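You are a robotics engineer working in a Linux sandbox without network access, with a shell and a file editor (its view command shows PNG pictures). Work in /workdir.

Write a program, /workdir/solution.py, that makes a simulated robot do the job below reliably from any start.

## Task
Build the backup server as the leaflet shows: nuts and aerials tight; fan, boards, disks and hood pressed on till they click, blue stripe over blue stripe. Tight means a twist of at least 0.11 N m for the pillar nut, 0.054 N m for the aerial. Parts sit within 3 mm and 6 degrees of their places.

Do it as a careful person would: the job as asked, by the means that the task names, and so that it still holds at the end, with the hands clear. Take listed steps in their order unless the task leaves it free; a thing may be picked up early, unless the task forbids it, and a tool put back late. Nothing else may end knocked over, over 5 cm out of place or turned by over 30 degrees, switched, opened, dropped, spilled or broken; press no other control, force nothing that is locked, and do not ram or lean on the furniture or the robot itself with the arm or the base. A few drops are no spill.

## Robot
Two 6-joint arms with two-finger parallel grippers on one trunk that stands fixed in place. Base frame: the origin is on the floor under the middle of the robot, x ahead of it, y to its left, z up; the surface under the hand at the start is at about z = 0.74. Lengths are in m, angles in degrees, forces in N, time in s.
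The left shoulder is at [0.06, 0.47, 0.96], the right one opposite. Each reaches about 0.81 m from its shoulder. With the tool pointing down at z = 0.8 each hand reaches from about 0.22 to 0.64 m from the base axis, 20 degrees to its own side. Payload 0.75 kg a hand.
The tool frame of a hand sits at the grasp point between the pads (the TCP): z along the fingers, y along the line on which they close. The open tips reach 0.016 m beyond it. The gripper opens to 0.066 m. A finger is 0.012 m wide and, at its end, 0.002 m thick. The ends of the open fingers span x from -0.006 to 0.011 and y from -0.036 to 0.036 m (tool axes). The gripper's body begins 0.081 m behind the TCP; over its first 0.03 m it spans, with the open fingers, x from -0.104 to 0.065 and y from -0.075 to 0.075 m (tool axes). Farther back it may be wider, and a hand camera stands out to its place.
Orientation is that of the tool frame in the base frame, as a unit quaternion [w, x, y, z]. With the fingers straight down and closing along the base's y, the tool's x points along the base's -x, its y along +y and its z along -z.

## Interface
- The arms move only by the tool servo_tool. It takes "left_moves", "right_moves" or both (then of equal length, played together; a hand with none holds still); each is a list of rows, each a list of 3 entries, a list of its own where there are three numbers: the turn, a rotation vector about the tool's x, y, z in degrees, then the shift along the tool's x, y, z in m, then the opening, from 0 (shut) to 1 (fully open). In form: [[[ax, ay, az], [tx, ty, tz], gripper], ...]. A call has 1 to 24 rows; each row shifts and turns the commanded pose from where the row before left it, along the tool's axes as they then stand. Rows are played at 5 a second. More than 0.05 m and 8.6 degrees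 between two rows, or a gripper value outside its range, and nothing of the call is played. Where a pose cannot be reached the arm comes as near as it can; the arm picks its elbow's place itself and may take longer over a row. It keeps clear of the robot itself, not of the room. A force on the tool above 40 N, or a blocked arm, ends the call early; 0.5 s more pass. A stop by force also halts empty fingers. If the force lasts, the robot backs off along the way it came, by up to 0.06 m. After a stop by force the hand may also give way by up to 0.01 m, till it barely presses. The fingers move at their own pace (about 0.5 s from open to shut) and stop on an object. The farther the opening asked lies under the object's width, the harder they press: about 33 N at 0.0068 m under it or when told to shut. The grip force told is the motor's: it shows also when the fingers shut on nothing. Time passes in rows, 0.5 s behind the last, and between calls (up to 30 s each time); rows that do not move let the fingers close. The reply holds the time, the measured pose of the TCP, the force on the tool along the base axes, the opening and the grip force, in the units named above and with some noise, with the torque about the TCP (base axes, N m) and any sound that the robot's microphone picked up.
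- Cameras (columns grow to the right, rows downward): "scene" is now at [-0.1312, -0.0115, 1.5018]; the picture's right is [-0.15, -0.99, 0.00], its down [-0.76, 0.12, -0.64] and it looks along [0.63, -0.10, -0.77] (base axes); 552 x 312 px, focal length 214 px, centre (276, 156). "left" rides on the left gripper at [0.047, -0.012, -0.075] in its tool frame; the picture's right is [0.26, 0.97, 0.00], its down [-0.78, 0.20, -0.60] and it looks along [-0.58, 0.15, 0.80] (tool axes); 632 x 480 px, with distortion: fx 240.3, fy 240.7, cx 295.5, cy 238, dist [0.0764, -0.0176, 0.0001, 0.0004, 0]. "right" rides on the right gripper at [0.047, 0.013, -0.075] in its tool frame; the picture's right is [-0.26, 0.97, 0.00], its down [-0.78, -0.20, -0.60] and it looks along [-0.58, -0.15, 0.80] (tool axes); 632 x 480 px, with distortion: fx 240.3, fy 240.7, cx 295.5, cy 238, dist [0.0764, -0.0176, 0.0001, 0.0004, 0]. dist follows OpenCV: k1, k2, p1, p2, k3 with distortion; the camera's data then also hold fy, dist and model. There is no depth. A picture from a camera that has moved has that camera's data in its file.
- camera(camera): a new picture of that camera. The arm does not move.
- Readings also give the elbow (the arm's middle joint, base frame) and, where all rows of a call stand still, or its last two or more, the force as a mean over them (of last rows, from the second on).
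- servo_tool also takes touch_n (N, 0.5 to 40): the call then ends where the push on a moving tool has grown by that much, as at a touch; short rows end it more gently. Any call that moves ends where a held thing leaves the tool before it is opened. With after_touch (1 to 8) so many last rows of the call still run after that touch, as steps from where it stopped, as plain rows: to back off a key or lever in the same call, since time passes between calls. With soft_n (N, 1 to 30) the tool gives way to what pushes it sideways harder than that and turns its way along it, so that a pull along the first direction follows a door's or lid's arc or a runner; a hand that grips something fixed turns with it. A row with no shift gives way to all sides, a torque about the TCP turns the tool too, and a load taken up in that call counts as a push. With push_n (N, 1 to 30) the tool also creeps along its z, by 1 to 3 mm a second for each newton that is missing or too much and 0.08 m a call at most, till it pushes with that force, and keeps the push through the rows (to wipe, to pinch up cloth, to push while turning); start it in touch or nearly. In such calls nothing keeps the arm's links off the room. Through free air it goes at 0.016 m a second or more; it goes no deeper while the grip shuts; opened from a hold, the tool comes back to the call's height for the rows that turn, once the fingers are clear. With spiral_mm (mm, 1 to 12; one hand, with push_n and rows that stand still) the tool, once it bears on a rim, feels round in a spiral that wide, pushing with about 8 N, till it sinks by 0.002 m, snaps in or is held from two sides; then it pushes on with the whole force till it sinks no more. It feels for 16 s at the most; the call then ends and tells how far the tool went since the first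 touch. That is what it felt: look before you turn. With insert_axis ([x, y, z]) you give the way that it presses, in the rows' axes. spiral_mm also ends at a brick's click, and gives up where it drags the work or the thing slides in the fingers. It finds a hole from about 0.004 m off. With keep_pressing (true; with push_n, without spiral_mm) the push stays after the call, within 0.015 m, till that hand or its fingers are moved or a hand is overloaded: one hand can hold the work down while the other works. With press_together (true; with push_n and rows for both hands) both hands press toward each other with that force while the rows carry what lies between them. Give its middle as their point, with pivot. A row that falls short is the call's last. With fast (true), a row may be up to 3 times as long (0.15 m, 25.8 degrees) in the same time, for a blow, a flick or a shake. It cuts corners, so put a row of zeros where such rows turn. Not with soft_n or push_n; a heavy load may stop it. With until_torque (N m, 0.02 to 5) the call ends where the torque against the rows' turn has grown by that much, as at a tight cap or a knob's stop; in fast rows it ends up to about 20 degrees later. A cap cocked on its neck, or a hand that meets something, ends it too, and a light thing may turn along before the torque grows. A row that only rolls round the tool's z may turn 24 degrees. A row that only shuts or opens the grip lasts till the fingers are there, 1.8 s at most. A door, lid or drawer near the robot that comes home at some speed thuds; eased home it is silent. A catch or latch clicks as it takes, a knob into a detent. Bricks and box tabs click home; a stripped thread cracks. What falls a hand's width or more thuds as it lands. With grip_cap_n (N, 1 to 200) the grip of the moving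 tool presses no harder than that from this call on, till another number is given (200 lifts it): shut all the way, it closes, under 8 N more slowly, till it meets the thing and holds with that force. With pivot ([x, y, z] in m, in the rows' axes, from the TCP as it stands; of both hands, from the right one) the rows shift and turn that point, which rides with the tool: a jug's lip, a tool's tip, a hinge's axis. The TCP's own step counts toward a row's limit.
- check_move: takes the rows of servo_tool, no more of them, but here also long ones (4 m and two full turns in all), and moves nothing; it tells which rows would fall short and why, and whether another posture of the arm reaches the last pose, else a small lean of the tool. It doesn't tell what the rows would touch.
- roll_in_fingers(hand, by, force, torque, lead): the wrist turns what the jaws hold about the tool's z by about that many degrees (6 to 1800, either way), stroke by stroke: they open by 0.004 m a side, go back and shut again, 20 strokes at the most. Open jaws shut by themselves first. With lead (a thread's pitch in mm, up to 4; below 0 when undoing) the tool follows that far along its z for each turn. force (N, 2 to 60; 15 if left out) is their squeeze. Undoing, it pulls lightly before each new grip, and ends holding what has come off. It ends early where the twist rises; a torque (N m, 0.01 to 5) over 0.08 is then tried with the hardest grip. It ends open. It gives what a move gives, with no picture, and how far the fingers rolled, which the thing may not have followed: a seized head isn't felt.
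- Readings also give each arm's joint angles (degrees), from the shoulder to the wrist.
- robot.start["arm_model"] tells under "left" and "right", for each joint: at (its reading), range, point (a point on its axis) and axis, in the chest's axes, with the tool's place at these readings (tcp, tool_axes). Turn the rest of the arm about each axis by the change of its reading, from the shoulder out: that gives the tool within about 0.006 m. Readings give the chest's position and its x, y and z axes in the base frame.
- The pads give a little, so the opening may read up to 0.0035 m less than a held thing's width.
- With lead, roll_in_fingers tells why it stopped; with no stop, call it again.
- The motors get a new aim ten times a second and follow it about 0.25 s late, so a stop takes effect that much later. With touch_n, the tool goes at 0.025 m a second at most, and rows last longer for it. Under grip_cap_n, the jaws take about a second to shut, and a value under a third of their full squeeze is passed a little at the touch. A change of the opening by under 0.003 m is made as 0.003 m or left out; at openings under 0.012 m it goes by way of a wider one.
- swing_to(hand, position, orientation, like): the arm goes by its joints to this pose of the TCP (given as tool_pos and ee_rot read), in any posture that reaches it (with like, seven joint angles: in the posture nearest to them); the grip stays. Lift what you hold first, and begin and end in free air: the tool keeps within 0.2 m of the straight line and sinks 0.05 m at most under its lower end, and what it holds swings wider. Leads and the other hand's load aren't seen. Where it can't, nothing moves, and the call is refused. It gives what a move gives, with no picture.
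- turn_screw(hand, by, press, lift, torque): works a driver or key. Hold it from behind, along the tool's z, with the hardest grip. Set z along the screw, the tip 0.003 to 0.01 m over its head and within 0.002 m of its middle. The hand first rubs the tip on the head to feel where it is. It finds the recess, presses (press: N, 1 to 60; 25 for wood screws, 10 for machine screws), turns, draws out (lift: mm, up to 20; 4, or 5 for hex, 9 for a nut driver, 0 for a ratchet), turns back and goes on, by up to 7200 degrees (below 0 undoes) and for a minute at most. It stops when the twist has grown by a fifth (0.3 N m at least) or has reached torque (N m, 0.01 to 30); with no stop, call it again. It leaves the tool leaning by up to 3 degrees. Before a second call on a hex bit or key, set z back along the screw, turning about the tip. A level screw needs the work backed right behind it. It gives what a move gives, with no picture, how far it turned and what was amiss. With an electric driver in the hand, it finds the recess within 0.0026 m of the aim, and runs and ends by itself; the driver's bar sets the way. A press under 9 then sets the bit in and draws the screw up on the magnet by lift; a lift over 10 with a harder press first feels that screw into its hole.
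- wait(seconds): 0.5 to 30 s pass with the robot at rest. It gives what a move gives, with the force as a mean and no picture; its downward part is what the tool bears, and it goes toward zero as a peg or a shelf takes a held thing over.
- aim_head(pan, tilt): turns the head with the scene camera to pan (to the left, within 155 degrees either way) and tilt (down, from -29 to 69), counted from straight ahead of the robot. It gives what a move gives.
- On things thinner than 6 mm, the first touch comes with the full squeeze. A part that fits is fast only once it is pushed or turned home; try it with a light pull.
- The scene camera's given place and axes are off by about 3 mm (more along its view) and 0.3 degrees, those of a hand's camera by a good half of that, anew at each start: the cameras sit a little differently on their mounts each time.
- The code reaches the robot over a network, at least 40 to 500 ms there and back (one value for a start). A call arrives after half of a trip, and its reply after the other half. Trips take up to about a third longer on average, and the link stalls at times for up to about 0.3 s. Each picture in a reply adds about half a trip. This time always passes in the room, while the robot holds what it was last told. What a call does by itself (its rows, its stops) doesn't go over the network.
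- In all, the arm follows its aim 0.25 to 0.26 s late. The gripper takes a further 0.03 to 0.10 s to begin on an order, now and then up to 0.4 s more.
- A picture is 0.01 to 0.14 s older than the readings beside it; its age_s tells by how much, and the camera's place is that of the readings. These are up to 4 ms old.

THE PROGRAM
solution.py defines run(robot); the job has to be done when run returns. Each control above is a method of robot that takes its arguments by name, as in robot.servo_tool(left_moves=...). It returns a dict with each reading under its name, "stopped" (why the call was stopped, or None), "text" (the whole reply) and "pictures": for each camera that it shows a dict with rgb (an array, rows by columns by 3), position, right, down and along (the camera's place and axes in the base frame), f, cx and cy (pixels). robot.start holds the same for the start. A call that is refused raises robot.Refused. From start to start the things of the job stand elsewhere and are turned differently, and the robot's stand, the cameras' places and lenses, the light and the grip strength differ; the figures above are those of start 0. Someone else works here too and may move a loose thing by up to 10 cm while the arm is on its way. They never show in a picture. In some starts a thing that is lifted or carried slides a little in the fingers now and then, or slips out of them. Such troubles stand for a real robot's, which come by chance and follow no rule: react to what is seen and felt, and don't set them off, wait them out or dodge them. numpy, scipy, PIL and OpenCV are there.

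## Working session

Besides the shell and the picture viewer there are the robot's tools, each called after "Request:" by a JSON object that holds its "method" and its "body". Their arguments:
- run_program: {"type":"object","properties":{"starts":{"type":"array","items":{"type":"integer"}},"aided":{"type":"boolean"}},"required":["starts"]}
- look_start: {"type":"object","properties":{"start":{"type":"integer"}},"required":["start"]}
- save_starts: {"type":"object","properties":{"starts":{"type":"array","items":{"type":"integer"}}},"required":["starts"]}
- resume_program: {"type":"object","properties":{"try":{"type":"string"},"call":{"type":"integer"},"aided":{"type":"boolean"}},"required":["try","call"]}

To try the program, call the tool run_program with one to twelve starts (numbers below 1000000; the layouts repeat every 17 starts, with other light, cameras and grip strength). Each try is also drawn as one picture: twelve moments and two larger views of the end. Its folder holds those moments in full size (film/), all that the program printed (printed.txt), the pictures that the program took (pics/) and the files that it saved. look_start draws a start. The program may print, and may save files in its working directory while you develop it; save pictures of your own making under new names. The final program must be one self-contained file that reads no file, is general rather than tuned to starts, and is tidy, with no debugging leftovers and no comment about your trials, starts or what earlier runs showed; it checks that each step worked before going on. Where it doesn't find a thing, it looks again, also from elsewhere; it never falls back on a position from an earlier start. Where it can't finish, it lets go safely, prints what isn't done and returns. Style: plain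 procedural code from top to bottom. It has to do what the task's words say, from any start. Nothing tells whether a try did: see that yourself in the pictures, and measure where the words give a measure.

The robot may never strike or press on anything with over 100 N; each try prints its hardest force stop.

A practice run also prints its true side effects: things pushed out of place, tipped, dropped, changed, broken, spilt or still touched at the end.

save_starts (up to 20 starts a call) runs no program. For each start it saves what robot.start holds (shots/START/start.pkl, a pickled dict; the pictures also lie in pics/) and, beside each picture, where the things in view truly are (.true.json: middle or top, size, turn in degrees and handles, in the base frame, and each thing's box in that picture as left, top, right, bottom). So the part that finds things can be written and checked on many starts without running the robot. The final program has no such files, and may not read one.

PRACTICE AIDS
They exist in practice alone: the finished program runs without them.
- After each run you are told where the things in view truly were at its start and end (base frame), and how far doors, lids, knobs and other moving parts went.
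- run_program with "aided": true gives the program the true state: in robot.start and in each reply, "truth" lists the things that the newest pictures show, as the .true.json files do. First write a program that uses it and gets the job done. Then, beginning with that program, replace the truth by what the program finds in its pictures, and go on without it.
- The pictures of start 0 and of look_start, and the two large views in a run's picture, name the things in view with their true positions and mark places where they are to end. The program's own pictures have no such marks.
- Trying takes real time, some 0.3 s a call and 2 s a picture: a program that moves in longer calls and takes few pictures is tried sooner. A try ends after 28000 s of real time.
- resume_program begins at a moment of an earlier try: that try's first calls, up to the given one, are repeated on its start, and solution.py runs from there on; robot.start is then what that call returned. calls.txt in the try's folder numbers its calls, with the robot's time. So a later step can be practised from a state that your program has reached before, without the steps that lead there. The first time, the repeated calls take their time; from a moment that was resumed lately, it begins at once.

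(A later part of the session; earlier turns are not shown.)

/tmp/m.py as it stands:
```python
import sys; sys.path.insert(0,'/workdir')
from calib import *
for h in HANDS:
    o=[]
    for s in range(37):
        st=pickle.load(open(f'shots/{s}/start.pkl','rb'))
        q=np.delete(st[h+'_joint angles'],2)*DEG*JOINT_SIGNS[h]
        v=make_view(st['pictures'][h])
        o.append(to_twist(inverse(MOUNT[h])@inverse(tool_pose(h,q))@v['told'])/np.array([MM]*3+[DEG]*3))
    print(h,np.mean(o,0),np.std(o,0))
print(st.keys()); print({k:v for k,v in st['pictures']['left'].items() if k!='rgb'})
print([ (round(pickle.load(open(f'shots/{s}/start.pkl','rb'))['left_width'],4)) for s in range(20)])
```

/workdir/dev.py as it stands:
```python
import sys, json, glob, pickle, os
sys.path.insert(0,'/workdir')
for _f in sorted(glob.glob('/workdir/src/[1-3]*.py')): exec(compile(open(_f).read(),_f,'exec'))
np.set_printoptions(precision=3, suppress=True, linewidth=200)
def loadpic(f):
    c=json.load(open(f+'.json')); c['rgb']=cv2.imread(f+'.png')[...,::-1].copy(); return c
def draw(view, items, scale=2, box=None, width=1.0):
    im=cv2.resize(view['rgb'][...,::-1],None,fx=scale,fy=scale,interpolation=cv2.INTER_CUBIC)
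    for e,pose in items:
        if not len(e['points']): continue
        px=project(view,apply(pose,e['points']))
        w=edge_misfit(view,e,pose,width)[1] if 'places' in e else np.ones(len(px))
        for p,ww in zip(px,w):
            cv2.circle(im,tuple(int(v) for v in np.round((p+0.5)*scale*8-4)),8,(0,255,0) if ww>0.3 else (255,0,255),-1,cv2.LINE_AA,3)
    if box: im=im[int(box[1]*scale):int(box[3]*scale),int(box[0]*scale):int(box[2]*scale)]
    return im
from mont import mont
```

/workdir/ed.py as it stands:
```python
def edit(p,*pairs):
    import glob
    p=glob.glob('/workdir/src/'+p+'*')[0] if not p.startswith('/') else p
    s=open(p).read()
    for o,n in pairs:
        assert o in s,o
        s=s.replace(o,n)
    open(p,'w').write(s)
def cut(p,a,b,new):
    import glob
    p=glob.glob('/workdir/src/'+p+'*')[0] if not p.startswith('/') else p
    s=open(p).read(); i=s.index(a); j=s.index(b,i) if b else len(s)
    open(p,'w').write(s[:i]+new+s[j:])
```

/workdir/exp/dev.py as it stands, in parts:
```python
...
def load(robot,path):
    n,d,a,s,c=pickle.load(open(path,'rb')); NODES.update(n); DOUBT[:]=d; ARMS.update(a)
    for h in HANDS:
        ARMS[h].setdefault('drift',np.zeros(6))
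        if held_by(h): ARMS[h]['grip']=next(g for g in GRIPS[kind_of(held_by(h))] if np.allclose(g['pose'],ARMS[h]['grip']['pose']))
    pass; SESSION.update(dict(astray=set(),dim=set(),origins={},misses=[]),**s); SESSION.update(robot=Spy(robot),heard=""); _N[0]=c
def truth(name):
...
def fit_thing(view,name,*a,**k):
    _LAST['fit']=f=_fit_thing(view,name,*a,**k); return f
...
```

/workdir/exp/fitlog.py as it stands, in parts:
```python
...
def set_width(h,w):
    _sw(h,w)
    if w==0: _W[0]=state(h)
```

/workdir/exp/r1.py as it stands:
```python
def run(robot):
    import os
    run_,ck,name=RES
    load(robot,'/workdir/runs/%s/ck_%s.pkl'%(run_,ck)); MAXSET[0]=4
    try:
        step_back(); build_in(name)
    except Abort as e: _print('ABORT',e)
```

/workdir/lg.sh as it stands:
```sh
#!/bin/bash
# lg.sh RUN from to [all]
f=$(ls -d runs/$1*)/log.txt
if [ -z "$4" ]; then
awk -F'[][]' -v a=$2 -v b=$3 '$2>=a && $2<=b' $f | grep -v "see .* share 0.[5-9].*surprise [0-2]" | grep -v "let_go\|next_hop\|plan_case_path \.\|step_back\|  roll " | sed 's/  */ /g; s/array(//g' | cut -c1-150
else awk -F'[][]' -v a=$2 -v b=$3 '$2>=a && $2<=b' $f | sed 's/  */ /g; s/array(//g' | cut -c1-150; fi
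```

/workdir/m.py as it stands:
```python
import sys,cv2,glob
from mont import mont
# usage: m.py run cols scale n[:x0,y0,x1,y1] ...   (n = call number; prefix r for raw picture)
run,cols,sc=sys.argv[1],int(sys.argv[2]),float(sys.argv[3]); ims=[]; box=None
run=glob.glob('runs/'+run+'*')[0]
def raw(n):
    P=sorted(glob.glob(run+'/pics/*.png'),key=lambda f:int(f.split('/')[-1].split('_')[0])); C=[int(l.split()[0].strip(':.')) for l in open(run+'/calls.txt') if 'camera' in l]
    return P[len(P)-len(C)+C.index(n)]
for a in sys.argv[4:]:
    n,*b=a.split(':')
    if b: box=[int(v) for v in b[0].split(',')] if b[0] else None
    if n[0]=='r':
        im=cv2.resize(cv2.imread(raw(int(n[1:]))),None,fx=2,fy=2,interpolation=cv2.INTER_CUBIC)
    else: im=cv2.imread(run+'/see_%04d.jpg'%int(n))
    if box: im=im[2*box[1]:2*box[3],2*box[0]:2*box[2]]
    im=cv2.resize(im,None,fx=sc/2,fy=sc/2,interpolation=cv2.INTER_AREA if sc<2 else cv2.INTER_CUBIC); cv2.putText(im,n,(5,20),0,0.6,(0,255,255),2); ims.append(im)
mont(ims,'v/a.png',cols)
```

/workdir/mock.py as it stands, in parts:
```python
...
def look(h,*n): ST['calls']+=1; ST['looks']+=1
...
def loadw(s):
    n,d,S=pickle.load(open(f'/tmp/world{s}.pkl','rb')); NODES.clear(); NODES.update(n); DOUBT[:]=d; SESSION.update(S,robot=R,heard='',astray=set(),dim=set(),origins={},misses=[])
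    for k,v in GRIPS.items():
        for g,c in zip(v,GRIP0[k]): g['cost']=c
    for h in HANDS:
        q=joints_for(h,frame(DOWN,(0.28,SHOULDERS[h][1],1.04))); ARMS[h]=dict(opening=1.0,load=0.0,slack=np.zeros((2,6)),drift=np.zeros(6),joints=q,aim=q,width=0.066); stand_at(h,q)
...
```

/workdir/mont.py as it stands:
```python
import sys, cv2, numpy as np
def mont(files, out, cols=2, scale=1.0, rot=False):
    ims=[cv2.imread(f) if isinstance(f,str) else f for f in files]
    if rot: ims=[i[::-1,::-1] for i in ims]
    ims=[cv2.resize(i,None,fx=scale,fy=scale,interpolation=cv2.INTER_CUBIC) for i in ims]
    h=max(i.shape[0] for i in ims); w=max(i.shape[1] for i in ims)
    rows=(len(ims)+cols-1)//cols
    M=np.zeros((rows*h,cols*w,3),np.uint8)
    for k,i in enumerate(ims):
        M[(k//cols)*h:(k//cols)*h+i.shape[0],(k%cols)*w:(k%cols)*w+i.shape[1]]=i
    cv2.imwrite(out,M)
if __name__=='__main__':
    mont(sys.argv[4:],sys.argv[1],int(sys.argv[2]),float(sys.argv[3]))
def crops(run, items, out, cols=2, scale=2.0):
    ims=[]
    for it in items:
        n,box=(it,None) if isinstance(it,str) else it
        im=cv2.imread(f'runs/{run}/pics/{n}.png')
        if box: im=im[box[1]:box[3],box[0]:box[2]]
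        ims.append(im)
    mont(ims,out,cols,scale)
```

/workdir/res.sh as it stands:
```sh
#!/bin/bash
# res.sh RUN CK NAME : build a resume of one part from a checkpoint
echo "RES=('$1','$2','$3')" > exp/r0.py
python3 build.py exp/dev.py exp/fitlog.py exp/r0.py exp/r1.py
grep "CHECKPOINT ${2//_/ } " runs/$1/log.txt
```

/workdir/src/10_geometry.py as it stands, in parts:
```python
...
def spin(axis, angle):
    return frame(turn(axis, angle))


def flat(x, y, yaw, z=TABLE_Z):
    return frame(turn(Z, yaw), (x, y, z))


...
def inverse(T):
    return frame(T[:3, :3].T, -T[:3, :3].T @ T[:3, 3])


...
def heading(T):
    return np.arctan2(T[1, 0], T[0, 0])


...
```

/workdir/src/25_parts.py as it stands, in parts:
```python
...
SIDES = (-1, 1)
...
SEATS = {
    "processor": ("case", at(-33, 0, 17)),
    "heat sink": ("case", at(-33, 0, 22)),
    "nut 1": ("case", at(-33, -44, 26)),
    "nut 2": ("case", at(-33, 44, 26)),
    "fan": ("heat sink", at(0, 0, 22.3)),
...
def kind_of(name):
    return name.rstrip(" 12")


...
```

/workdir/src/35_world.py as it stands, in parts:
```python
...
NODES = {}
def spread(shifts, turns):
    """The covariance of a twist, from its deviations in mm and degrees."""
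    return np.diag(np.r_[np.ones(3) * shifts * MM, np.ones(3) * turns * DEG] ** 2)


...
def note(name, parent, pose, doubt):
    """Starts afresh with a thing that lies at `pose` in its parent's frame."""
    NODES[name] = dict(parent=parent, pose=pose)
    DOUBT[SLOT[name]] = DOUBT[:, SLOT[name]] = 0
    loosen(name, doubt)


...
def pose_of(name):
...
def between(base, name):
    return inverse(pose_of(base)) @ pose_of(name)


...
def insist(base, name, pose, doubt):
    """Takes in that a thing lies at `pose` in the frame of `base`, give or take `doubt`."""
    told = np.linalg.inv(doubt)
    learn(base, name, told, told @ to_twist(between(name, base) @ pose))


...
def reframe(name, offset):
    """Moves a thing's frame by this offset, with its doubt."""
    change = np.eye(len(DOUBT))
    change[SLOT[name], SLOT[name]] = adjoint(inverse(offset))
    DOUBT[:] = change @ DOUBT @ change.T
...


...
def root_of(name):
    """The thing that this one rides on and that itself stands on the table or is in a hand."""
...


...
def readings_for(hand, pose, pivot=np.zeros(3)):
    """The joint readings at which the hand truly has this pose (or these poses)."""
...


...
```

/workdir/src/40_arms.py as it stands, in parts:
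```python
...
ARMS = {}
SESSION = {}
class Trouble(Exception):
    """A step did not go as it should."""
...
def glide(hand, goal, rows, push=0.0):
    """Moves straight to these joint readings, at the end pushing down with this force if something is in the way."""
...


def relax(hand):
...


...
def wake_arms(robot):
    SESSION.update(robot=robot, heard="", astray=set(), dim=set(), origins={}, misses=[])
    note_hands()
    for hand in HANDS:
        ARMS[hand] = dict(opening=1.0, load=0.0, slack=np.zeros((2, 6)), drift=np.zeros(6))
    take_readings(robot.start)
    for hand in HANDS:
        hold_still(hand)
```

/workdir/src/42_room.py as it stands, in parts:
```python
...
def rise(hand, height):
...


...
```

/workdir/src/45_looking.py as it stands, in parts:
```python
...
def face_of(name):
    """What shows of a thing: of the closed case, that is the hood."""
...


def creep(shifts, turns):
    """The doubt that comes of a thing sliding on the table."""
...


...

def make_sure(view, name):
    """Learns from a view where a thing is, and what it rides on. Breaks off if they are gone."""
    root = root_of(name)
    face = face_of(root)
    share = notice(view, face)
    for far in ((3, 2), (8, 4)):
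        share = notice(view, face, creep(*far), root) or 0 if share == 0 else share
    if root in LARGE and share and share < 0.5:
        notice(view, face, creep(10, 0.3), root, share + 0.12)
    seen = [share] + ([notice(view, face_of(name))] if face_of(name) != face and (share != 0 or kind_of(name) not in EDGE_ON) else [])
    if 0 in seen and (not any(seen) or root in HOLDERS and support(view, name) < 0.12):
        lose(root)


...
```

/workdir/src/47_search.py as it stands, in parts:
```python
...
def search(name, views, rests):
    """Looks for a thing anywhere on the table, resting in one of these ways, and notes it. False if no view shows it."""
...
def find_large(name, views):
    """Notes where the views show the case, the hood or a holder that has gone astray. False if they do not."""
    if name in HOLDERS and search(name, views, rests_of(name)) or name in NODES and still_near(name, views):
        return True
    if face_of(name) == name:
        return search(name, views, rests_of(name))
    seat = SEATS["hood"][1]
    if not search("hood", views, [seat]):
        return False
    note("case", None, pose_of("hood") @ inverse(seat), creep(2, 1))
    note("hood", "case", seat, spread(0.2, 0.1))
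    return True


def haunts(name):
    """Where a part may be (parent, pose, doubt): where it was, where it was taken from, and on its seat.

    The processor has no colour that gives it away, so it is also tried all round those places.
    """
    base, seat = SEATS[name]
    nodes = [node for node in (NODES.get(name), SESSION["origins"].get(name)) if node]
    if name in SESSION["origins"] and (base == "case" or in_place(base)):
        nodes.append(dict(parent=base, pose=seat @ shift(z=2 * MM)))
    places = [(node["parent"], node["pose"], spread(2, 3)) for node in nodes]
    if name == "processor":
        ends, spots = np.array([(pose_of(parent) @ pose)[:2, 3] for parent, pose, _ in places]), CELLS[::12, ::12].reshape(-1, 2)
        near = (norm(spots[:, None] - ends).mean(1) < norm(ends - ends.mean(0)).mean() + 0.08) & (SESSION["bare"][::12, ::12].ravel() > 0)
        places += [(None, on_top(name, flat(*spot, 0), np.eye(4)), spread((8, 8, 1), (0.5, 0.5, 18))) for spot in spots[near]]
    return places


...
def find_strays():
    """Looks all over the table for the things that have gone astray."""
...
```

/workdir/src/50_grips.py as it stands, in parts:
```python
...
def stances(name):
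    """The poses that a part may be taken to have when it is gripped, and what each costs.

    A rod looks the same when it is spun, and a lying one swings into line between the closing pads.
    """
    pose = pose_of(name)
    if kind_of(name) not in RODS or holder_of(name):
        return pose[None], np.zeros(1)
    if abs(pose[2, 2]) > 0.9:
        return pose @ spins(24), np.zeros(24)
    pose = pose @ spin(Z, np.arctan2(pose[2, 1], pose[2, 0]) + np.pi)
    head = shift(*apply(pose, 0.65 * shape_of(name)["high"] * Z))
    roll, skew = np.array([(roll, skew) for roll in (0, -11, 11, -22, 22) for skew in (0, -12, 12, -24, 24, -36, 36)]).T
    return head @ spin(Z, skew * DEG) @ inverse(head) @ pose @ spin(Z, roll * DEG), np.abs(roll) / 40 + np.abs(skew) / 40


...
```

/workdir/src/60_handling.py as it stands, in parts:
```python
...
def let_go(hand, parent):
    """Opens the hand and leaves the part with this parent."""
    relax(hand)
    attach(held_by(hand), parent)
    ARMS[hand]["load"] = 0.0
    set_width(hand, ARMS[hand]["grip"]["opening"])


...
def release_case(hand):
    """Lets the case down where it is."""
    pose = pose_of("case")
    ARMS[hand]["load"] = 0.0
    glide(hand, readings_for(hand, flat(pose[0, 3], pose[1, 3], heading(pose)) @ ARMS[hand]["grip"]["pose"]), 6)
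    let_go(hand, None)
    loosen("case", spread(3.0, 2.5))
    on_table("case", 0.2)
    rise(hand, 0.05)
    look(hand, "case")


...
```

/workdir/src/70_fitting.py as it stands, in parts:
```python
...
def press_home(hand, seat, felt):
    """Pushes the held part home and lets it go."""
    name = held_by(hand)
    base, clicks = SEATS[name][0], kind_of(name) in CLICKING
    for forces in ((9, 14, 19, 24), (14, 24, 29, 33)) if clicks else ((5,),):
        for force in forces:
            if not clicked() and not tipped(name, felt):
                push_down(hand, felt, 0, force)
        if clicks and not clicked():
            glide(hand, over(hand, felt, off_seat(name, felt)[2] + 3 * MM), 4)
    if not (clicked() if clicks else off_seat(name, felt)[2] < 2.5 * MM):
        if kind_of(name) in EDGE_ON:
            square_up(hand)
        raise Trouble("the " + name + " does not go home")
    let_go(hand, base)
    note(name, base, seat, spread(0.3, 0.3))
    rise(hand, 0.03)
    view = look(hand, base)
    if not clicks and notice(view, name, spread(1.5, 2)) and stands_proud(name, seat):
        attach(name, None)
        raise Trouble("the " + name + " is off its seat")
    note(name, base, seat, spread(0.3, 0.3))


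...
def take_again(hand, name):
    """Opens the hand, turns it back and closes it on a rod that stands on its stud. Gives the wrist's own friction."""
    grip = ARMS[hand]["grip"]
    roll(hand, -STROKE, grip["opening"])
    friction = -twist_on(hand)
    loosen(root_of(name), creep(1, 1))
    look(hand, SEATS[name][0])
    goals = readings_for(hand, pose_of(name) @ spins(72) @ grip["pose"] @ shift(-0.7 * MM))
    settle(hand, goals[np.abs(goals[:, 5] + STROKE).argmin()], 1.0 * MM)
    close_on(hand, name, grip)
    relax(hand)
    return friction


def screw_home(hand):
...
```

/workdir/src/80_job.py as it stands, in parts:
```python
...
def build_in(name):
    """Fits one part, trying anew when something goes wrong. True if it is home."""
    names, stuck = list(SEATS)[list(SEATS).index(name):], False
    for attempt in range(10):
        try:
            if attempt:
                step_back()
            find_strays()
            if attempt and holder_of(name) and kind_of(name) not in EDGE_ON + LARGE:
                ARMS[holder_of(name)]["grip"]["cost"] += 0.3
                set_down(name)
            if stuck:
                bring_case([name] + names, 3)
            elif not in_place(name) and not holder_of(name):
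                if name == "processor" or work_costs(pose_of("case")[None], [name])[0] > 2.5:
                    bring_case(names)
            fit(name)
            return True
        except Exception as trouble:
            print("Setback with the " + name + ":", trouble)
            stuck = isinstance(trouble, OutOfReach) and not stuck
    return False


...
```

```bash
cd /workdir; cat > /tmp/e1.py <<'EOF'
from ed import *
edit('45', ('''def make_sure(view, name):
    """Learns from a view where a thing is, and what it rides on. Breaks off if they are gone."""
    root = root_of(name)
    face = face_of(root)
''', '''def check_way_round(view, root):
    """The hood has the same outline both ways round. Breaks off if this view shows that it stands the other way."""
    fits = []
    for _ in SIDES:
        fits.append(fit_thing(view, "hood", creep(2, 1)))
        reframe(root, spin(Z, np.pi))
    if all(fits) and fits[1]["share"] > fits[0]["share"] + 0.15:
        reframe(root, spin(Z, np.pi))
        raise Trouble("the hood stands the other way round")


def make_sure(view, name):
    """Learns from a view where a thing is, and what it rides on. Breaks off if they are gone."""
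    root = root_of(name)
    face = face_of(root)
    if name == root == "hood":
        check_way_round(view, root)
'''))
edit('45', ('''def check_way_round(view, root):''','''def check_way_round(view):'''),
 ('''        fits.append(fit_thing(view, "hood", creep(2, 1)))
        reframe(root, spin(Z, np.pi))''','''        fits.append(fit_thing(view, "hood", creep(2, 1)))
        reframe("hood", spin(Z, np.pi))'''),
 ('''        reframe(root, spin(Z, np.pi))
        raise''','''        reframe("hood", spin(Z, np.pi))
        raise'''),
 ('''    if name == root == "hood":
        check_way_round(view, root)''','''    if root == "hood":
        check_way_round(view)'''))
edit('47', ('''    seat = SEATS["hood"][1]
    if not search("hood", views, [seat]):
        return False
    note("case", None, pose_of("hood") @ inverse(seat), creep(2, 1))
''','''    seat = SEATS["hood"][1]
    if not search("hood", views, [seat]):
        return False
    half_turn = spin(Z, np.pi * (between("case", "hood")[0, 0] < 0))
    note("case", None, pose_of("hood") @ half_turn @ inverse(seat), creep(2, 1))
'''),
('''    """Where a part may be (parent, pose, doubt): where it was, where it was taken from, and on its seat.
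''','''    """Where a part may be (parent, pose, doubt): where it was, where it was taken from, on its seat, and where it fell.
'''),
('''    places = [(node["parent"], node["pose"], spread(2, 3)) for node in nodes]
''','''    places = [(node["parent"], node["pose"], spread(2, 3)) for node in nodes]
    if name in SESSION["fell"] and kind_of(name) == "disk":
        places.append((None, SESSION["fell"][name], creep(8, 8)))
'''))
edit('40', ('''        pose = pose_of(name)
        del NODES[name]
        if name == "case":
            note(name, None, flat(pose[0, 3], pose[1, 3], heading(pose)), creep(8, 4))
''','''        SESSION["fell"][name] = flattened(pose_of(name))
        del NODES[name]
        if name == "case":
            note(name, None, SESSION["fell"][name], creep(8, 4))
'''),
('astray=set(), dim=set(), origins={}, misses=[])','astray=set(), dim=set(), fast=set(), origins={}, fell={}, misses=[])'))
edit('60', ('''    pose = pose_of(name)
    insist(None, name, flat(pose[0, 3], pose[1, 3], heading(pose)), spread''','''    insist(None, name, flattened(pose_of(name)), spread'''),
('''    pose = pose_of("case")
    ARMS[hand]["load"] = 0.0
    glide(hand, readings_for(hand, flat(pose[0, 3], pose[1, 3], heading(pose)) @''','''    ARMS[hand]["load"] = 0.0
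    glide(hand, readings_for(hand, flattened(pose_of("case")) @'''))
edit('70', ('''    let_go(hand, base)
    note(name, base, seat, spread(0.3, 0.3))
    rise(hand, 0.03)
    view = look(hand, base)
    if not clicks and''','''    if clicks:
        SESSION["fast"].add(name)
    let_go(hand, base)
    note(name, base, seat, spread(0.3, 0.3))
    rise(hand, 0.03)
    view = look(hand, base)
    if not clicks and'''),
('''            relax(hand)
            set_width(hand, ARMS[hand]["grip"]["opening"])
            note(name, base, seat, spread(0.1, 0.1))
''','''            SESSION["fast"].add(name)
            relax(hand)
            set_width(hand, ARMS[hand]["grip"]["opening"])
            note(name, base, seat, spread(0.1, 0.1))
'''))
edit('80', ('''            find_strays()
''','''            find_strays()
            if name in SESSION["fast"]:
                return True
'''))
edit('/workdir/exp/dev.py', ('dict(astray=set(),dim=set(),origins={},misses=[])','dict(astray=set(),dim=set(),fast=set(),fell={},origins={},misses=[])'))
edit('/workdir/mock.py', ('astray=set(),dim=set(),origins={},misses=[])','astray=set(),dim=set(),fast=set(),fell={},origins={},misses=[])'))
EOF
PYTHONPATH=. python3 /tmp/e1.py; grep -n "def flat" -A4 src/10_geometry.py; grep -n "def heading" -A3 src/10_geometry.py; grep -n "heading(" src/*.py
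```

```text
38:def flat(x, y, yaw, z=TABLE_Z):
39-    return frame(turn(Z, yaw), (x, y, z))
40-
41-
42-def above(pose, height):
68:def heading(T):
69-    return np.arctan2(T[1, 0], T[0, 0])
70-
71-
src/10_geometry.py:68:def heading(T):
src/55_case.py:64:                                heading(start) + np.arange(72) * 5 * DEG, indexing="ij"), -1)
```

```bash
cd /workdir; cat > /tmp/e1.py <<'EOF'
from ed import *
edit('10', ('''    return np.arctan2(T[1, 0], T[0, 0])
''','''    return np.arctan2(T[1, 0], T[0, 0])


def flattened(T):
    """The pose flat on the table under this one."""
    return flat(T[0, 3], T[1, 3], heading(T))
'''))
EOF
PYTHONPATH=. python3 /tmp/e1.py; cat src/10_geometry.py | sed -n 1,90p; ./res.sh 068_start170 done_disk_2 hood
```

```text
import numpy as np
import cv2
from scipy.spatial import ConvexHull
from scipy.spatial.distance import cdist
from scipy.spatial.transform import Rotation

MM = 0.001
DEG = np.pi / 180
TABLE_Z = 0.74
HANDS = ("left", "right")
X, Y, Z = np.eye(3)


# ---------------------------------------------------------------- frames

def turn(axis, angle):
    """The rotation about a unit axis; an array of angles gives an array of rotations."""
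    cross = np.array([[0, -axis[2], axis[1]], [axis[2], 0, -axis[0]], [-axis[1], axis[0], 0]])
    angle = np.asarray(angle)[..., None, None]
    return np.eye(3) + np.sin(angle) * cross + (1 - np.cos(angle)) * (cross @ cross)


def frame(R=np.eye(3), p=(0, 0, 0)):
    T = np.tile(np.eye(4), np.broadcast_shapes(np.shape(R)[:-2], np.shape(p)[:-1]) + (1, 1))
    T[..., :3, :3] = R
    T[..., :3, 3] = p
    return T


def shift(x=0.0, y=0.0, z=0.0):
    return frame(p=(x, y, z))


def spin(axis, angle):
    return frame(turn(axis, angle))


def flat(x, y, yaw, z=TABLE_Z):
    return frame(turn(Z, yaw), (x, y, z))


def above(pose, height):
    return shift(z=height) @ pose


def inverse(T):
    return frame(T[:3, :3].T, -T[:3, :3].T @ T[:3, 3])


def apply(T, points):
    return np.asarray(points) @ T[:3, :3].T + T[:3, 3]


def from_twist(v):
    return frame(Rotation.from_rotvec(v[..., 3:]).as_matrix(), v[..., :3])


def to_twist(T):
    return np.r_[T[:3, 3], Rotation.from_matrix(T[:3, :3]).as_rotvec()]


def adjoint(T):
    """Takes a twist in the frame T to the same twist in T's parent frame."""
    R = T[:3, :3]
    return np.block([[R, np.cross(T[:3, 3], R.T).T], [np.zeros((3, 3)), R]])


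def heading(T):
    return np.arctan2(T[1, 0], T[0, 0])


def flattened(T):
    """The pose flat on the table under this one."""
    return flat(T[0, 3], T[1, 3], heading(T))


def wrap(angle):
    return (angle + np.pi) % (2 * np.pi) - np.pi


def norm(v):
    return np.linalg.norm(v, axis=-1)


def unit(v):
    return v / np.maximum(norm(v), 1e-12)[..., None]
[778] CHECKPOINT done disk 2 call 778
```

Request:
{"method": "resume_program", "body": {"try": "068_start170", "call": 778, "aided": true}}

```text
start 170: the program ran to its end; ended at 1653 s after 53 calls; force stops 0; side effects: none; picture: runs/069_start170/film.png
truly, at the start (base frame, m): server case middle [0.513, -0.009, 0.757], turned -96.0 degrees; processor middle [0.313, -0.097, 0.764], turned -91.0 degrees; heat sink middle [0.309, 0.056, 0.753], turned -94.0 degrees; pillar nut middle [0.382, -0.076, 0.747], turned 24.0 degrees; pillar nut middle [0.234, -0.302, 0.747], turned -164.0 degrees; cooling fan middle [0.331, -0.012, 0.746], turned -92.0 degrees; memory module middle [0.359, 0.196, 0.769], turned -85.0 degrees; memory module middle [0.363, 0.153, 0.769], turned -85.0 degrees; wireless card middle [0.298, 0.17, 0.77], turned -85.0 degrees; hard disk middle [0.476, 0.206, 0.789], turned -85.0 degrees; hard disk middle [0.479, 0.162, 0.789], turned -85.0 degrees; server hood middle [0.461, -0.218, 0.792], turned -2.0 degrees; aerial middle [0.312, -0.234, 0.796], turned -91.0 degrees; aerial middle [0.311, -0.279, 0.796], turned -91.0 degrees; slotted holder middle [0.41, 0.178, 0.754], turned -85.0 degrees; peg holder middle [0.312, -0.184, 0.751], turned -91.0 degrees
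truly, at the end (base frame, m): server case middle [0.314, 0.036, 0.757], turned 178.0 degrees; heat sink middle [0.347, 0.035, 0.775], turned -2.0 degrees; pillar nut middle [0.349, 0.079, 0.783], turned 1.0 degrees; wireless card middle [0.385, 0.088, 0.768], turned 178.0 degrees; server hood middle [0.314, 0.036, 0.802], turned 177.0 degrees; aerial middle [0.312, -0.234, 0.796], turned -91.0 degrees; aerial middle [0.311, -0.279, 0.796], turned -91.0 degrees; slotted holder middle [0.41, 0.179, 0.754], turned -86.0 degrees; peg holder middle [0.312, -0.184, 0.751], turned -91.0 degrees; brown pizza box left front ear middle [0.328, 0.531, 0.741], turned to -0.0 degrees (shut 90.0, open 0.0); webcam middle [0.375, 0.375, 0.749], turned -6.0 degrees; brown pizza box inner wall middle [0.435, 0.474, 0.741], turned to -0.0 degrees (shut 90.0, open 0.0); brown pizza box wall top middle [0.435, 0.502, 0.741], turned to -0.0 degrees (shut 90.0, open 0.0); brown pizza box front wall middle [0.435, 0.531, 0.741], turned to -0.0 degrees (shut 90.0, open 0.0); brown pizza box left side middle [0.328, 0.638, 0.741], turned to -0.0 degrees (shut 90.0, open 0.0); brown pizza box middle [0.435, 0.638, 0.741], turned 0.0 degrees
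truly, parts that move: brown pizza box left front ear turns from 90 (shut) to 0 (open) degrees: -0 at the start, -0 to -0 on the way, -0 at the end; brown pizza box inner wall turns from 90 (shut) to 0 (open) degrees: -0 at the start, -0 to -0 on the way, -0 at the end; brown pizza box wall top turns from 90 (shut) to 0 (open) degrees: -0 at the start, -0 to -0 on the way, -0 at the end; brown pizza box front wall turns from 90 (shut) to 0 (open) degrees: -0 at the start, -0 to -0 on the way, -0 at the end; brown pizza box left side turns from 90 (shut) to 0 (open) degrees: -0 at the start, -0 to -0 on the way, -0 at the end
[786] Setback with the hood: the hood stands the other way round
```

```bash
cd /workdir; ./res.sh 068_start171 done_memory_2 "disk 1"; ./lg.sh 068_start175 630 760 | head -90
```

```text
[651] CHECKPOINT done memory 2 call 651
[631] held disk 1 [-0.5 0. -0.5 0. -0.2 -0. ] true [0.456, 0.039, 0.837] yaw 1.0 tilt 0 est-true [ 4. 0. -1.]
[633] held disk 1 [-0.5 0. -0.5 0. -0.2 -0. ] true [0.456, 0.04, 0.812] yaw 2.0 tilt 1 est-true [ 5. 0. -1.]
[634] line_up done 9s [-0.5 0. -0.5 0. -0.2 -0. ]
[635] push to 13.6 0N -> [-0.8 0.7 11.4] [ 0.4 0.3 -0.2] F [-3.6 4.5 1. ] T [ 0.08 -0.02 0.01] w 8.6 sq 33
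[636] push to 6.4 3N -> [-0.7 0.5 5.6] [-0.2 -0.1 -0. ] F [ 4.6 -4.6 -3. ] T [-0.07 -0.14 0.01] w 8.6 sq 33
[637] push to 0.6 3N -> [-0.1 0.3 -0.7] [-0. -0.1 -0.1] F [-0.4 2.7 2.8] T [0.04 0.01 0.04] w 8.6 sq 33
[638] push to 0.0 9N -> [-0.4 0.7 -0.6] [-0.1 -0.1 -0.1] F [ 4.9 -3.1 2.8] T [-0.15 -0.05 -0.02] w 8.6 sq 33
[639] <servo_tool> None ['heard: snap']
[639] push to 0.0 14N -> [-0.1 1.2 -1.7] [ 0.2 0.1 -0.1] F [-2.4 3.9 15. ] T [-0.26 -0.12 -0.05] w 8.6 sq 33
[643] BUILT disk 1 True calls 27 real 30 true [0.456, 0.041, 0.787] yaw 1.0 tilt 0 est-true [ 4. -1. 1.]
[643] CHECKPOINT done disk 1 call 643
[643] plan_case_path done 2s 
[643] draw_case .
[643] pick left case [416 39 740 1 0] lean 0 w 2 at [ 0. 69. 18.]
[649] see case True share 0.46 n 512 surprise 1.8 [-0.8 0.5 0.9 0.3 0.3 0.1]
[649] see case False share 0.48 n 537 surprise 0.6 [-0. 0. 0.1 0.1 0.1 0. ]
[651] see case True share 0.45 n 481 surprise 1.1 [-0.1 -0.1 -0.2 0.1 0.1 -0. ]
[651] see case False share 0.45 n 481 surprise 0.5 [-0. -0. -0. 0. 0.1 0. ]
[653] pick done 11s ('F [-3.8 5.5 2.2] T [-0.1 -0.15 -0.07] w 2.7 sq 32', [ 0.5, -0. , -0.3, -0. , 0.1, -0. ]))
[655] see case True share 0.36 n 384 surprise 0.7 [-1.2 -0.4 0.5 -0.8 -0.7 -0.8]
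[655] see case False share 0.40 n 413 surprise 0.2 [ 0. -0. -0. 0. 0. 0.]
[655] carrying [422.1 31.7 740.3 0.1 -0.1 0.2] [-0.1 -0.1 0.2 -0.8 0.8 0.8] load 3.0 F [-10.3 9.6 1.2] T [-0.11 -0.16 -0.26] w 2.7 sq 33 true [0.418, 
[657] see case False share 0.32 n 369 surprise 0.6 [-1.8 0. -0.7 0.5 -0.5 -1.2]
[657] see case False share 0.32 n 367 surprise 0.6 [-1.8 0.1 -0.7 0.6 -0.5 -1.2]
[657] see case False share 0.32 n 370 surprise 0.4 [-1.8 0. -0.7 0.6 -0.5 -1.2]
[657] lose case
[657] PRINT Setback with the disk 2: the case is not where it was
[657] CHECKPOINT setback2 call 657
[662] see case True share 0.47 n 565 surprise 1.2 [-0.1 0.2 0.4 0.2 0.1 0.4]
[662] see case False share 0.48 n 569 surprise 0.6 [-0. 0. 0.1 0.1 0. 0. ]
[690] find_large case .
[690] find_large done 0s (None, [446., 16., 740.]), np.float64(1.0), 'true [0.441, 0.018, 0.757] yaw -2.0 tilt 0 est-true [ 5. -2. 0.]')
[690] plan_case_path done 2s 
[690] draw_case .
[690] pick left case [446 16 740 -2 0] lean 0 w 2 at [ 0. 69. 18.]
[695] see case True share 0.46 n 559 surprise 1.9 [-0.9 1.7 0.9 0.4 0.2 0.1]
[695] see case False share 0.49 n 601 surprise 0.5 [-0. 0. 0.1 0.1 -0. -0. ]
[697] see case True share 0.43 n 457 surprise 1.5 [-0.4 0. -0.1 0.1 0.1 -0.1]
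[697] see case False share 0.44 n 479 surprise 0.2 [-0.1 0. -0. 0. 0. -0. ]
[700] pick done 11s ('F [ 1.3 -1.7 -0.3] T [ 0.05 0.03 -0.11] w 2.7 sq 33', [ 0.9, 0. , -0.8, -0. , 0.2, -0. ]))
[702] see case True share 0.35 n 369 surprise 0.8 [-1.2 -0.3 -0.2 -0.5 -1. -1. ]
[702] see case False share 0.37 n 413 surprise 0.4 [0. 0. 0. 0. 0.1 0. ]
[702] carrying [456.9 11.4 739.9 -4.8 0. 0. ] [ 0.3 0. 0. -0.5 1.2 1. ] load 3.0 F [-12.9 8.7 -0.2] T [-0.06 -0.13 -0.31] w 2.7 sq 33 true [0.452, 0.0
[704] see case True share 0.34 n 341 surprise 1.3 [-4.1 0.1 -0.5 0.7 0.6 -2.8]
[704] see case False share 0.37 n 426 surprise 0.6 [-0.1 0.1 0. 0. -0.1 -0.1]
[704] carrying [487.7 4.6 740.5 -8.5 -0.6 0.1] [-0.1 0.2 -0.4 0.3 0.6 3.8] load 3.0 F [-13.8 5.3 0.5] T [ 0.03 0.13 -0.41] w 3.5 sq 33 true [0.483, 0.
[706] see case True share 0.42 n 392 surprise 2.5 [-6.8 1.3 -3.1 2.9 3.4 -4.1]
[706] see case False share 0.40 n 511 surprise 0.4 [-0. 0.1 0. -0. -0.1 -0.1]
[706] carrying [518.8 7.5 740.9 -5.8 -0.2 0.1] [-0.1 0.5 -0.7 3.3 -2.8 7.9] load 3.0 F [-13.4 5.9 -1.8] T [ 0.27 0.07 -0.4 ] w 4.7 sq 33 true [0.514, 
[708] see case True share 0.41 n 503 surprise 3.7 [-11. 1.1 -0.6 0.2 -0.4 -9.1]
[708] carrying [529.3 9.5 741.2 2.3 -0.1 -0.4] [-0.4 -0.3 -0.3 3.2 -2.6 17. ] load 3.0 F [ 9.9 -10.7 -7.8] T [ 0.35 0.23 -0.47] w 6.6 sq 33 true [0.52
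[710] see case False share 0.04 n 519 surprise 1.4 [ 3.3 0.7 -0.9 0.8 1. 3.1]
[710] see case False share 0.04 n 524 surprise 1.5 [3.7 3.7 0. 0.2 1.3 1.9]
[710] see case False share 0.06 n 569 surprise 2.1 [ 1.1 4.2 0.8 -0.6 0.8 9.6]
[710] lose case
[710] PRINT Setback with the disk 2: the case is not where it was
[710] CHECKPOINT setback3 call 710
[715] see case False share 0.04 n 678 surprise 1.6 [-5.5 -1.1 0.4 -0.1 -0. 0.6]
[715] see case False share 0.04 n 672 surprise 1.2 [-4.6 -1.8 0.4 -0.1 -0. 0.7]
[715] see case False share 0.04 n 733 surprise 1.4 [-8.8 -0.5 0.3 -0.1 0. 4.1]
[715] lose case
[715] PRINT Setback with the disk 2: the case is not where it was
[715] CHECKPOINT setback4 call 715
[743] find_large case .
[743] find_large done 2s (None, [544., 3., 740.]), np.float64(1.0), 'true [0.54, 0.005, 0.757] yaw 41.0 tilt 0 est-true [ 4. -2. 0.]')
[743] plan_case_path done 3s 
[743] draw_case .
[743] pick left case [544 3 740 41 0] lean -32 w 16 at [45. 0. 22.]
[748] see case True share 0.47 n 564 surprise 1.8 [ 1.9 1.2 0.9 0.2 -0.1 0. ]
[753] pick done 11s ('F [-2.9 2.7 1.1] T [-0.17 -0.15 -0.05] w 16.0 sq 33', [-1.1, 0. , -0.2, 0. , -0.3, -0. ]))
[755] see case False share 0.33 n 417 surprise 0.3 [ 0.2 0.2 0. 0.3 -0.3 -0.3]
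[755] see case False share 0.33 n 417 surprise 0.3 [ 0.2 0.2 0. 0.3 -0.3 -0.3]
[755] see case False share 0.33 n 420 surprise 0.3 [ 0.2 0.2 0. 0.3 -0.4 -0.3]
[755] lose case
[755] PRINT Setback with the disk 2: the case is not where it was
[755] CHECKPOINT setback5 call 755
[760] see case True share 0.48 n 481 surprise 1.0 [ 0.4 0.5 0.6 -0.1 0.1 -0.2]
[760] see case False share 0.47 n 514 surprise 0.7 [ 0. -0.1 0.1 -0. 0.1 0. ]
```

Request:
{"method": "resume_program", "body": {"try": "068_start171", "call": 651, "aided": true}}

```text
start 171: the program ran to its end; ended at 1211 s after 29 calls; force stops 0; side effects: none; picture: runs/070_start171/film.png
truly, at the start (base frame, m): server case middle [0.557, -0.017, 0.757], turned -83.0 degrees; processor middle [0.338, -0.078, 0.764], turned -98.0 degrees; heat sink middle [0.387, 0.008, 0.753], turned -95.0 degrees; pillar nut middle [0.323, -0.147, 0.761], turned 60.0 degrees; pillar nut middle [0.353, -0.249, 0.747], turned -175.0 degrees; cooling fan middle [0.372, 0.125, 0.746], turned -19.0 degrees; memory module middle [0.462, 0.257, 0.769], turned -95.0 degrees; memory module middle [0.458, 0.213, 0.769], turned -95.0 degrees; wireless card middle [0.397, 0.24, 0.77], turned -95.0 degrees; hard disk middle [0.578, 0.247, 0.789], turned -95.0 degrees; hard disk middle [0.575, 0.203, 0.789], turned -95.0 degrees; server hood middle [0.524, -0.247, 0.792], turned 2.0 degrees; aerial middle [0.319, -0.214, 0.796], turned -98.0 degrees; aerial middle [0.312, -0.258, 0.796], turned -98.0 degrees; slotted holder middle [0.509, 0.231, 0.754], turned -95.0 degrees; webcam middle [0.425, 0.375, 0.749], turned -6.0 degrees
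truly, at the end (base frame, m): server case middle [0.334, 0.07, 0.757], turned 93.0 degrees; heat sink middle [0.336, 0.038, 0.775], turned 93.0 degrees; pillar nut middle [0.379, 0.039, 0.783], turned 3.0 degrees; cooling fan middle [0.336, 0.038, 0.79], turned 3.0 degrees; memory module middle [0.337, -0.009, 0.767], turned 93.0 degrees; memory module middle [0.333, 0.083, 0.767], turned 93.0 degrees; wireless card middle [0.392, 0.005, 0.768], turned 93.0 degrees; hard disk middle [0.332, 0.115, 0.787], turned 93.0 degrees; server hood middle [0.524, -0.247, 0.792], turned 2.0 degrees; aerial middle [0.319, -0.214, 0.796], turned -98.0 degrees; aerial middle [0.312, -0.258, 0.796], turned -98.0 degrees; slotted holder middle [0.509, 0.231, 0.754], turned -95.0 degrees; peg holder middle [0.326, -0.164, 0.751], turned -98.0 degrees; webcam middle [0.425, 0.375, 0.749], turned -6.0 degrees; usb hub middle [0.555, 0.38, 0.748], turned 5.0 degrees; brown pizza box inner wall middle [0.485, 0.474, 0.741], turned to -0.0 degrees (shut 90.0, open 0.0)
truly, parts that move: brown pizza box left front ear turns from 90 (shut) to 0 (open) degrees: -0 at the start, -0 to -0 on the way, -0 at the end; brown pizza box inner wall turns from 90 (shut) to 0 (open) degrees: -0 at the start, -0 to -0 on the way, -0 at the end
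```

```bash
cd /workdir; ./lg.sh 068_start175 60 200 | grep -v "see\|push to" | head -40;  ./lg.sh 068_start175 755 900 | grep -v "see\|push to" | head -40; python3 m.py 068_start175 3 0.6 655 657 704 708 710 755
```

```text
[69] pick done 14s ('F [ 9.4 9.5 -0.8] T [-0.21 0.08 -0.33] w 16.0 sq 33', [ 0.6, -0. , 0.2, -0. , -0. , 0. ]))
[71] carrying [597.4 -31.6 740.4 -95.5 -0. 0. ] [-0.3 -0. -0.6 -0.3 -0. -0. ] load 5.0 F [14.6 12.9 -8.1] T [-0.14 -0.03 -0.16] w 16.0 sq 33 true [0.5
[73] carrying [578.1 -24.6 740.7 -80.9 0.2 0.2] [-0.4 -0.1 -0.6 -0.7 0.1 0. ] load 5.0 F [11.9 10.1 -8.8] T [-0.21 0.14 -0.2 ] w 16.0 sq 33 true [0.57
[75] carrying [572.7 -21.6 740.1 -65.3 0.2 0.2] [-0.4 -0.1 -0.6 -0.8 0.3 0.1] load 5.0 F [ 9.9 8.5 -9.5] T [-0.24 -0.07 -0.11] w 16.0 sq 33 true [0.56
[77] carrying [571.4 -19.7 740.9 -65. 0.6 0.2] [-0.4 -0.1 -0.6 -0.8 0.3 0.1] load 5.0 F [ 2.2 1.7 -8.2] T [-0.17 -0.15 0. ] w 16.0 sq 33 true [0.568, 
[82] draw_case done 31s ([-131.4, -102.2, 0. , 0. , 0. , 65.5]), 'true [0.568, -0.018, 0.757] yaw -65.0 tilt 0 est-true [ 3. -3. 0.]')
[82] draw_case .
[82] pick right case [571 -20 740 -65 0] lean 40 w 10 at [-79. 0. 16.]
[96] pick done 13s ('F [8. 8.7 0.4] T [-0.17 0.16 -0.15] w 9.4 sq 34', [ 1.2, -0. , 0.1, 0. , 0.4, 0. ]))
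[98] carrying [566.8 -24.3 739.9 -53.4 0.1 -0.1] [ 1.6 0.1 -0.5 0.8 -0.1 1.6] load 3.0 F [ 5. 8.5 -5.5] T [-0.08 0.11 -0.39] w 9.4 sq 33 true [0.564, 
[100] carrying [565.4 -22.7 739.5 -42.4 -0.1 -0.1] [ 1.9 0.3 -0.6 2.3 0.1 3.4] load 3.0 F [ 5.3 6.9 -5.2] T [-0.14 0.12 -0.41] w 9.7 sq 33 true [0.563
[101] <servo_tool> stopped in row 9 (right hand): the held thing left the tool; the commanded pose is now the measured one ['stopped in row 9 (right h
[102] lose case
[102] PRINT Setback with the processor: the case is not where it was
[102] CHECKPOINT setback1 call 102
[134] find_large case .
[134] find_large done 0s (None, [569., -25., 740.]), np.float64(1.0), 'true [0.563, -0.022, 0.757] yaw -40.0 tilt 0 est-true [ 6. -3. 0.]')
[134] plan_case_path done 7s 
[134] draw_case .
[134] pick right case [569 -25 740 -40 0] lean 32 w 10 at [-79. 0. 16.]
[144] pick done 10s ('F [-3.1 -3.9 4.3] T [-0.19 0.12 0.11] w 9.4 sq 34', [-0.1, -0. , 0.2, 0. , -0.1, -0. ]))
[146] carrying [574.4 -12.3 740.4 -39.7 -0.1 0.1] [-0.1 -0.1 0.1 -0.2 -0.3 1. ] load 3.0 F [ -8.7 -12.3 1.6] T [ 0.01 0.24 -0.31] w 9.4 sq 33 true [0.
[148] carrying [574.6 3.5 740.3 -26.1 -0.2 0.1] [ 0.1 -0. 0.1 0.4 -0.4 1.4] load 3.0 F [ 4.8 4.9 -7.4] T [ 0.08 0.05 -0.41] w 9.4 sq 33 true [0.571, 0
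[150] carrying [573.2 21. 740.2 -11.7 -0.1 0.1] [ 0.4 -0.1 0.2 0.6 -0.2 2.1] load 3.0 F [-3.3 -4.5 -2.4] T [-0.21 0.2 -0.3 ] w 9.4 sq 33 true [0.57, 0
[152] carrying [542.4 40.6 740.7 -5.3 -0.1 0.2] [ 0.6 -0.3 0.3 -0.5 -0.3 1.3] load 3.0 F [11.1 7.8 -7.7] T [-0.06 0.07 -0.28] w 9.4 sq 34 true [0.539,
[154] carrying [504.8 41.1 741.2 -4.6 -0.1 0.2] [ 0.7 -0.3 0.8 -0.8 -0.4 0.9] load 3.0 F [ 8.5 6. -7.7] T [ 0.03 0.05 -0.1 ] w 9.4 sq 32 true [0.501, 
[156] carrying [466.8 40.5 741.6 -4.2 -0.2 0.3] [ 0.9 -0.4 1.2 -1. -0.4 1. ] load 3.0 F [ 8.1 6.3 -9.3] T [ 0.1 -0.01 -0.02] w 9.4 sq 33 true [0.464, 
[158] carrying [443.3 43.7 741.5 -0.8 -0.2 0.4] [ 1. -0.3 1.6 -0.5 -0.3 1.4] load 3.0 F [ 6.6 6. -7.1] T [-0.01 -0.01 -0.19] w 9.4 sq 33 true [0.44, 0
[160] carrying [427.7 45.5 741.8 4. -0.1 0.5] [ 1.1 -0.3 1.9 -0.4 -0.2 1.6] load 3.0 F [ 7.2 4.9 -8.4] T [ 0. -0.05 -0.24] w 9.4 sq 33 true [0.425, 0.
[162] carrying [427.1 46.5 741.7 3.9 -0.2 0.4] [ 1.1 -0.3 1.9 -0.4 -0.3 1.8] load 3.0 F [ 2.3 -4.3 1.3] T [-0.18 0.02 -0.21] w 9.4 sq 33 true [0.424, 
[167] draw_case done 41s ([-3.2, 1.6, -0.1, -0. , -0. , 1.1]), 'true [0.424, 0.044, 0.757] yaw 4.0 tilt 0 est-true [4. 2. 1.]')
[167] pick right processor [ 419 -111 761 -96 0] lean 16 w 38 at [0. 0. 2.]
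[176] pick done 8s ('F [-0.3 -1.8 4.1] T [ 0.13 -0.01 0.01] w 36.3 sq 33', [ 0.3, -0. , -0. , 0. , -0.3, 0. ]))
[178] held processor [-0.3 -0.2 -0.2 -0.3 -0. -0.1] true [0.415, -0.111, 0.793] yaw -95.0 tilt 2 est-true [ 3. -1. -2.]
[178] line_up right [-33 0 17 0 0] 0.006500000000000001 False
[183] held processor [-0.2 -0.2 -0.4 -0.5 -0.4 -0.2] true [0.39, 0.044, 0.796] yaw 4.0 tilt 1 est-true [ 4. -1. -2.]
[185] held processor [-0. -0.3 -0.4 -0.6 -0.7 -0.3] true [0.392, 0.041, 0.769] yaw 4.0 tilt 1 est-true [ 3. 0. -1.]
[187] line_up done 14s [-0. -0.3 -0.4 -0.6 -0.7 -0.3]
[193] BUILT processor True calls 162 real 213 true [0.392, 0.042, 0.76] yaw 4.0 tilt 0 est-true [ 3. 0. -0.]
[193] CHECKPOINT done processor call 193
[755] lose case
[755] PRINT Setback with the disk 2: the case is not where it was
[755] CHECKPOINT setback5 call 755
[788] find_large case .
[788] find_large done 0s (None, [541., 5., 740.]), np.float64(1.0), 'true [0.536, 0.007, 0.757] yaw 44.0 tilt 0 est-true [ 5. -2. 0.]')
[788] plan_case_path done 3s 
[788] draw_case .
[788] pick left case [541 5 740 44 0] lean -32 w 16 at [45. 0. 22.]
[799] pick done 10s ('F [-2.2 1.7 3.5] T [0.3 0.08 0.17] w 16.0 sq 33', [-0.9, 0. , -0.9, 0. , -0.1, -0. ]))
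[801] carrying [535.9 7.8 739.9 46.6 0.3 0.1] [-1.5 -0.1 -0.8 -0.5 0.2 0.3] load 5.0 F [ 11.5 -7.4 -12.5] T [ 0.16 -0.36 -0.01] w 16.0 sq 33 true [0.5
[803] carrying [512.5 3.6 739.9 58. 0.2 0.1] [-1.3 -0.1 -0.7 -0.3 -0.3 0.3] load 5.0 F [ 11.6 -7.6 -12.5] T [0.5 0.08 0. ] w 16.0 sq 33 true [0.508, 0
[805] carrying [498.5 3.1 739.7 74.2 0.2 0.1] [-1.2 -0.1 -0.5 -0.2 -0.4 0.6] load 5.0 F [ 6.5 -4.7 -11.2] T [ 0.04 0. -0.14] w 16.0 sq 33 true [0.494,
[807] carrying [478.4 14. 739.6 80.6 0.2 0.1] [-1.1 -0.2 -0.4 -0.7 -0.4 0.2] load 5.0 F [ 7.4 -7.6 -12.5] T [0.18 0.12 0.17] w 16.0 sq 33 true [0.474,
[809] carrying [453.8 21.9 739.7 86.6 0.2 0.3] [-1. -0.1 -0.4 -0.6 -0.4 -0.1] load 5.0 F [ 7. -6.3 -12.5] T [ 0.23 -0.14 0.16] w 16.0 sq 33 true [0.44
[811] carrying [421.8 23.2 739.3 90.5 0.1 0.2] [-1. -0.1 -0.3 -0.5 -0.5 -0.1] load 5.0 F [ 5.5 -5.9 -12.9] T [0.2 0.14 0.13] w 16.0 sq 33 true [0.417,
[813] carrying [404.3 23.1 739.7 95. 0.2 0.2] [-1. -0.1 -0.2 -0.5 -0.4 -0.1] load 5.0 F [ 5.3 -6.1 -13.4] T [0.17 0.08 0.11] w 16.0 sq 33 true [0.4, 0
[815] carrying [403. 23.3 740.5 94.9 0.7 0.1] [-1. -0.1 -0.2 -0.6 -0.4 -0.1] load 5.0 F [ 1. 1.6 -11.4] T [0.17 0.14 0.1 ] w 16.0 sq 33 true [0.398, 0
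[820] draw_case done 56s ([-2.3, -2.5, 0. , 0. , -0. , -1.2]), 'true [0.397, 0.023, 0.757] yaw 95.0 tilt 0 est-true [6. 0. 0.]')
[820] pick left disk 2 [538 163 753 -90 0] lean 0 w 10 at [ 0. 0. 60.]
[828] pick done 7s ('F [-3.6 2.8 3. ] T [-0.09 -0.1 -0.01] w 8.6 sq 33', [-0.2, -0. , -0.4, -0. , 0.1, -0. ]))
[830] held disk 2 [-0.2 -0. -0.4 -0. 0.1 -0. ] true [0.533, 0.167, 0.817] yaw -90.0 tilt 1 est-true [ 5. -1. -0.]
[830] line_up left [77 0 12 0 0] 0.020100000000000003 False
[834] held disk 2 [-0.2 -0. -0.4 -0. 0.1 -0. ] true [0.393, 0.102, 0.838] yaw 95.0 tilt 1 est-true [ 4. -1. -1.]
[836] held disk 2 [-0.2 -0. -0.4 -0. 0.1 -0. ] true [0.391, 0.1, 0.812] yaw 96.0 tilt 1 est-true [ 4. -1. -1.]
[837] line_up done 10s [-0.2 -0. -0.4 -0. 0.1 -0. ]
[842] <servo_tool> None ['heard: snap']
[846] BUILT disk 2 True calls 203 real 256 true [0.39, 0.1, 0.787] yaw 95.0 tilt 0 est-true [ 5. -0. 0.]
[846] CHECKPOINT done disk 2 call 846
[846] pick right hood [ 573 -239 740 -7 0] lean -16 w 14 at [ 0. 0. 96.]
[858] pick done 12s ('F [-3.7 -3.2 3.1] T [ 0.29 -0.22 0.01] w 15.6 sq 33', [ 0.7, -0. , -0.8, -0. , 0.2, -0. ]))
[860] held hood [-0.3 -0.1 -1.1 -0.2 0.4 -0.1] true [0.568, -0.237, 0.819] yaw -7.0 tilt 0 est-true [ 3. -5. -1.]
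[860] line_up right [ 0 0 10 0 0] 0.013900000000000001 False
[865] held hood [-0.3 -0.2 -0.7 0. 0.2 -0. ] true [0.396, 0.025, 0.842] yaw 96.0 tilt 1 est-true [ 5. -1. 0.]
[873] WATCH hood [ 0.5 1.2 39.9 -0.1 0.3 0.5] -> [ 1.1 0.3 43.1 -0.3 0.4 0.3]
[875] held hood [-0.3 -0.2 -0.7 -0. 0.2 0. ] true [0.397, 0.022, 0.817] yaw 95.0 tilt 0 est-true [ 4. -1. -0.]
[880] line_up done 27s [-0.3 -0.2 -0.7 -0. 0.2 0. ]
[886] <servo_tool> None ['heard: snap']
[890] BUILT hood True calls 44 real 56 true [0.397, 0.023, 0.802] yaw 95.0 tilt 0 est-true [ 5. -1. 0.]
[890] CHECKPOINT done hood call 890
[890] pick right aerial 1 [ 407 -265 754 -101 1] lean 0 w 14 at [ 0. 0. 16.]
```

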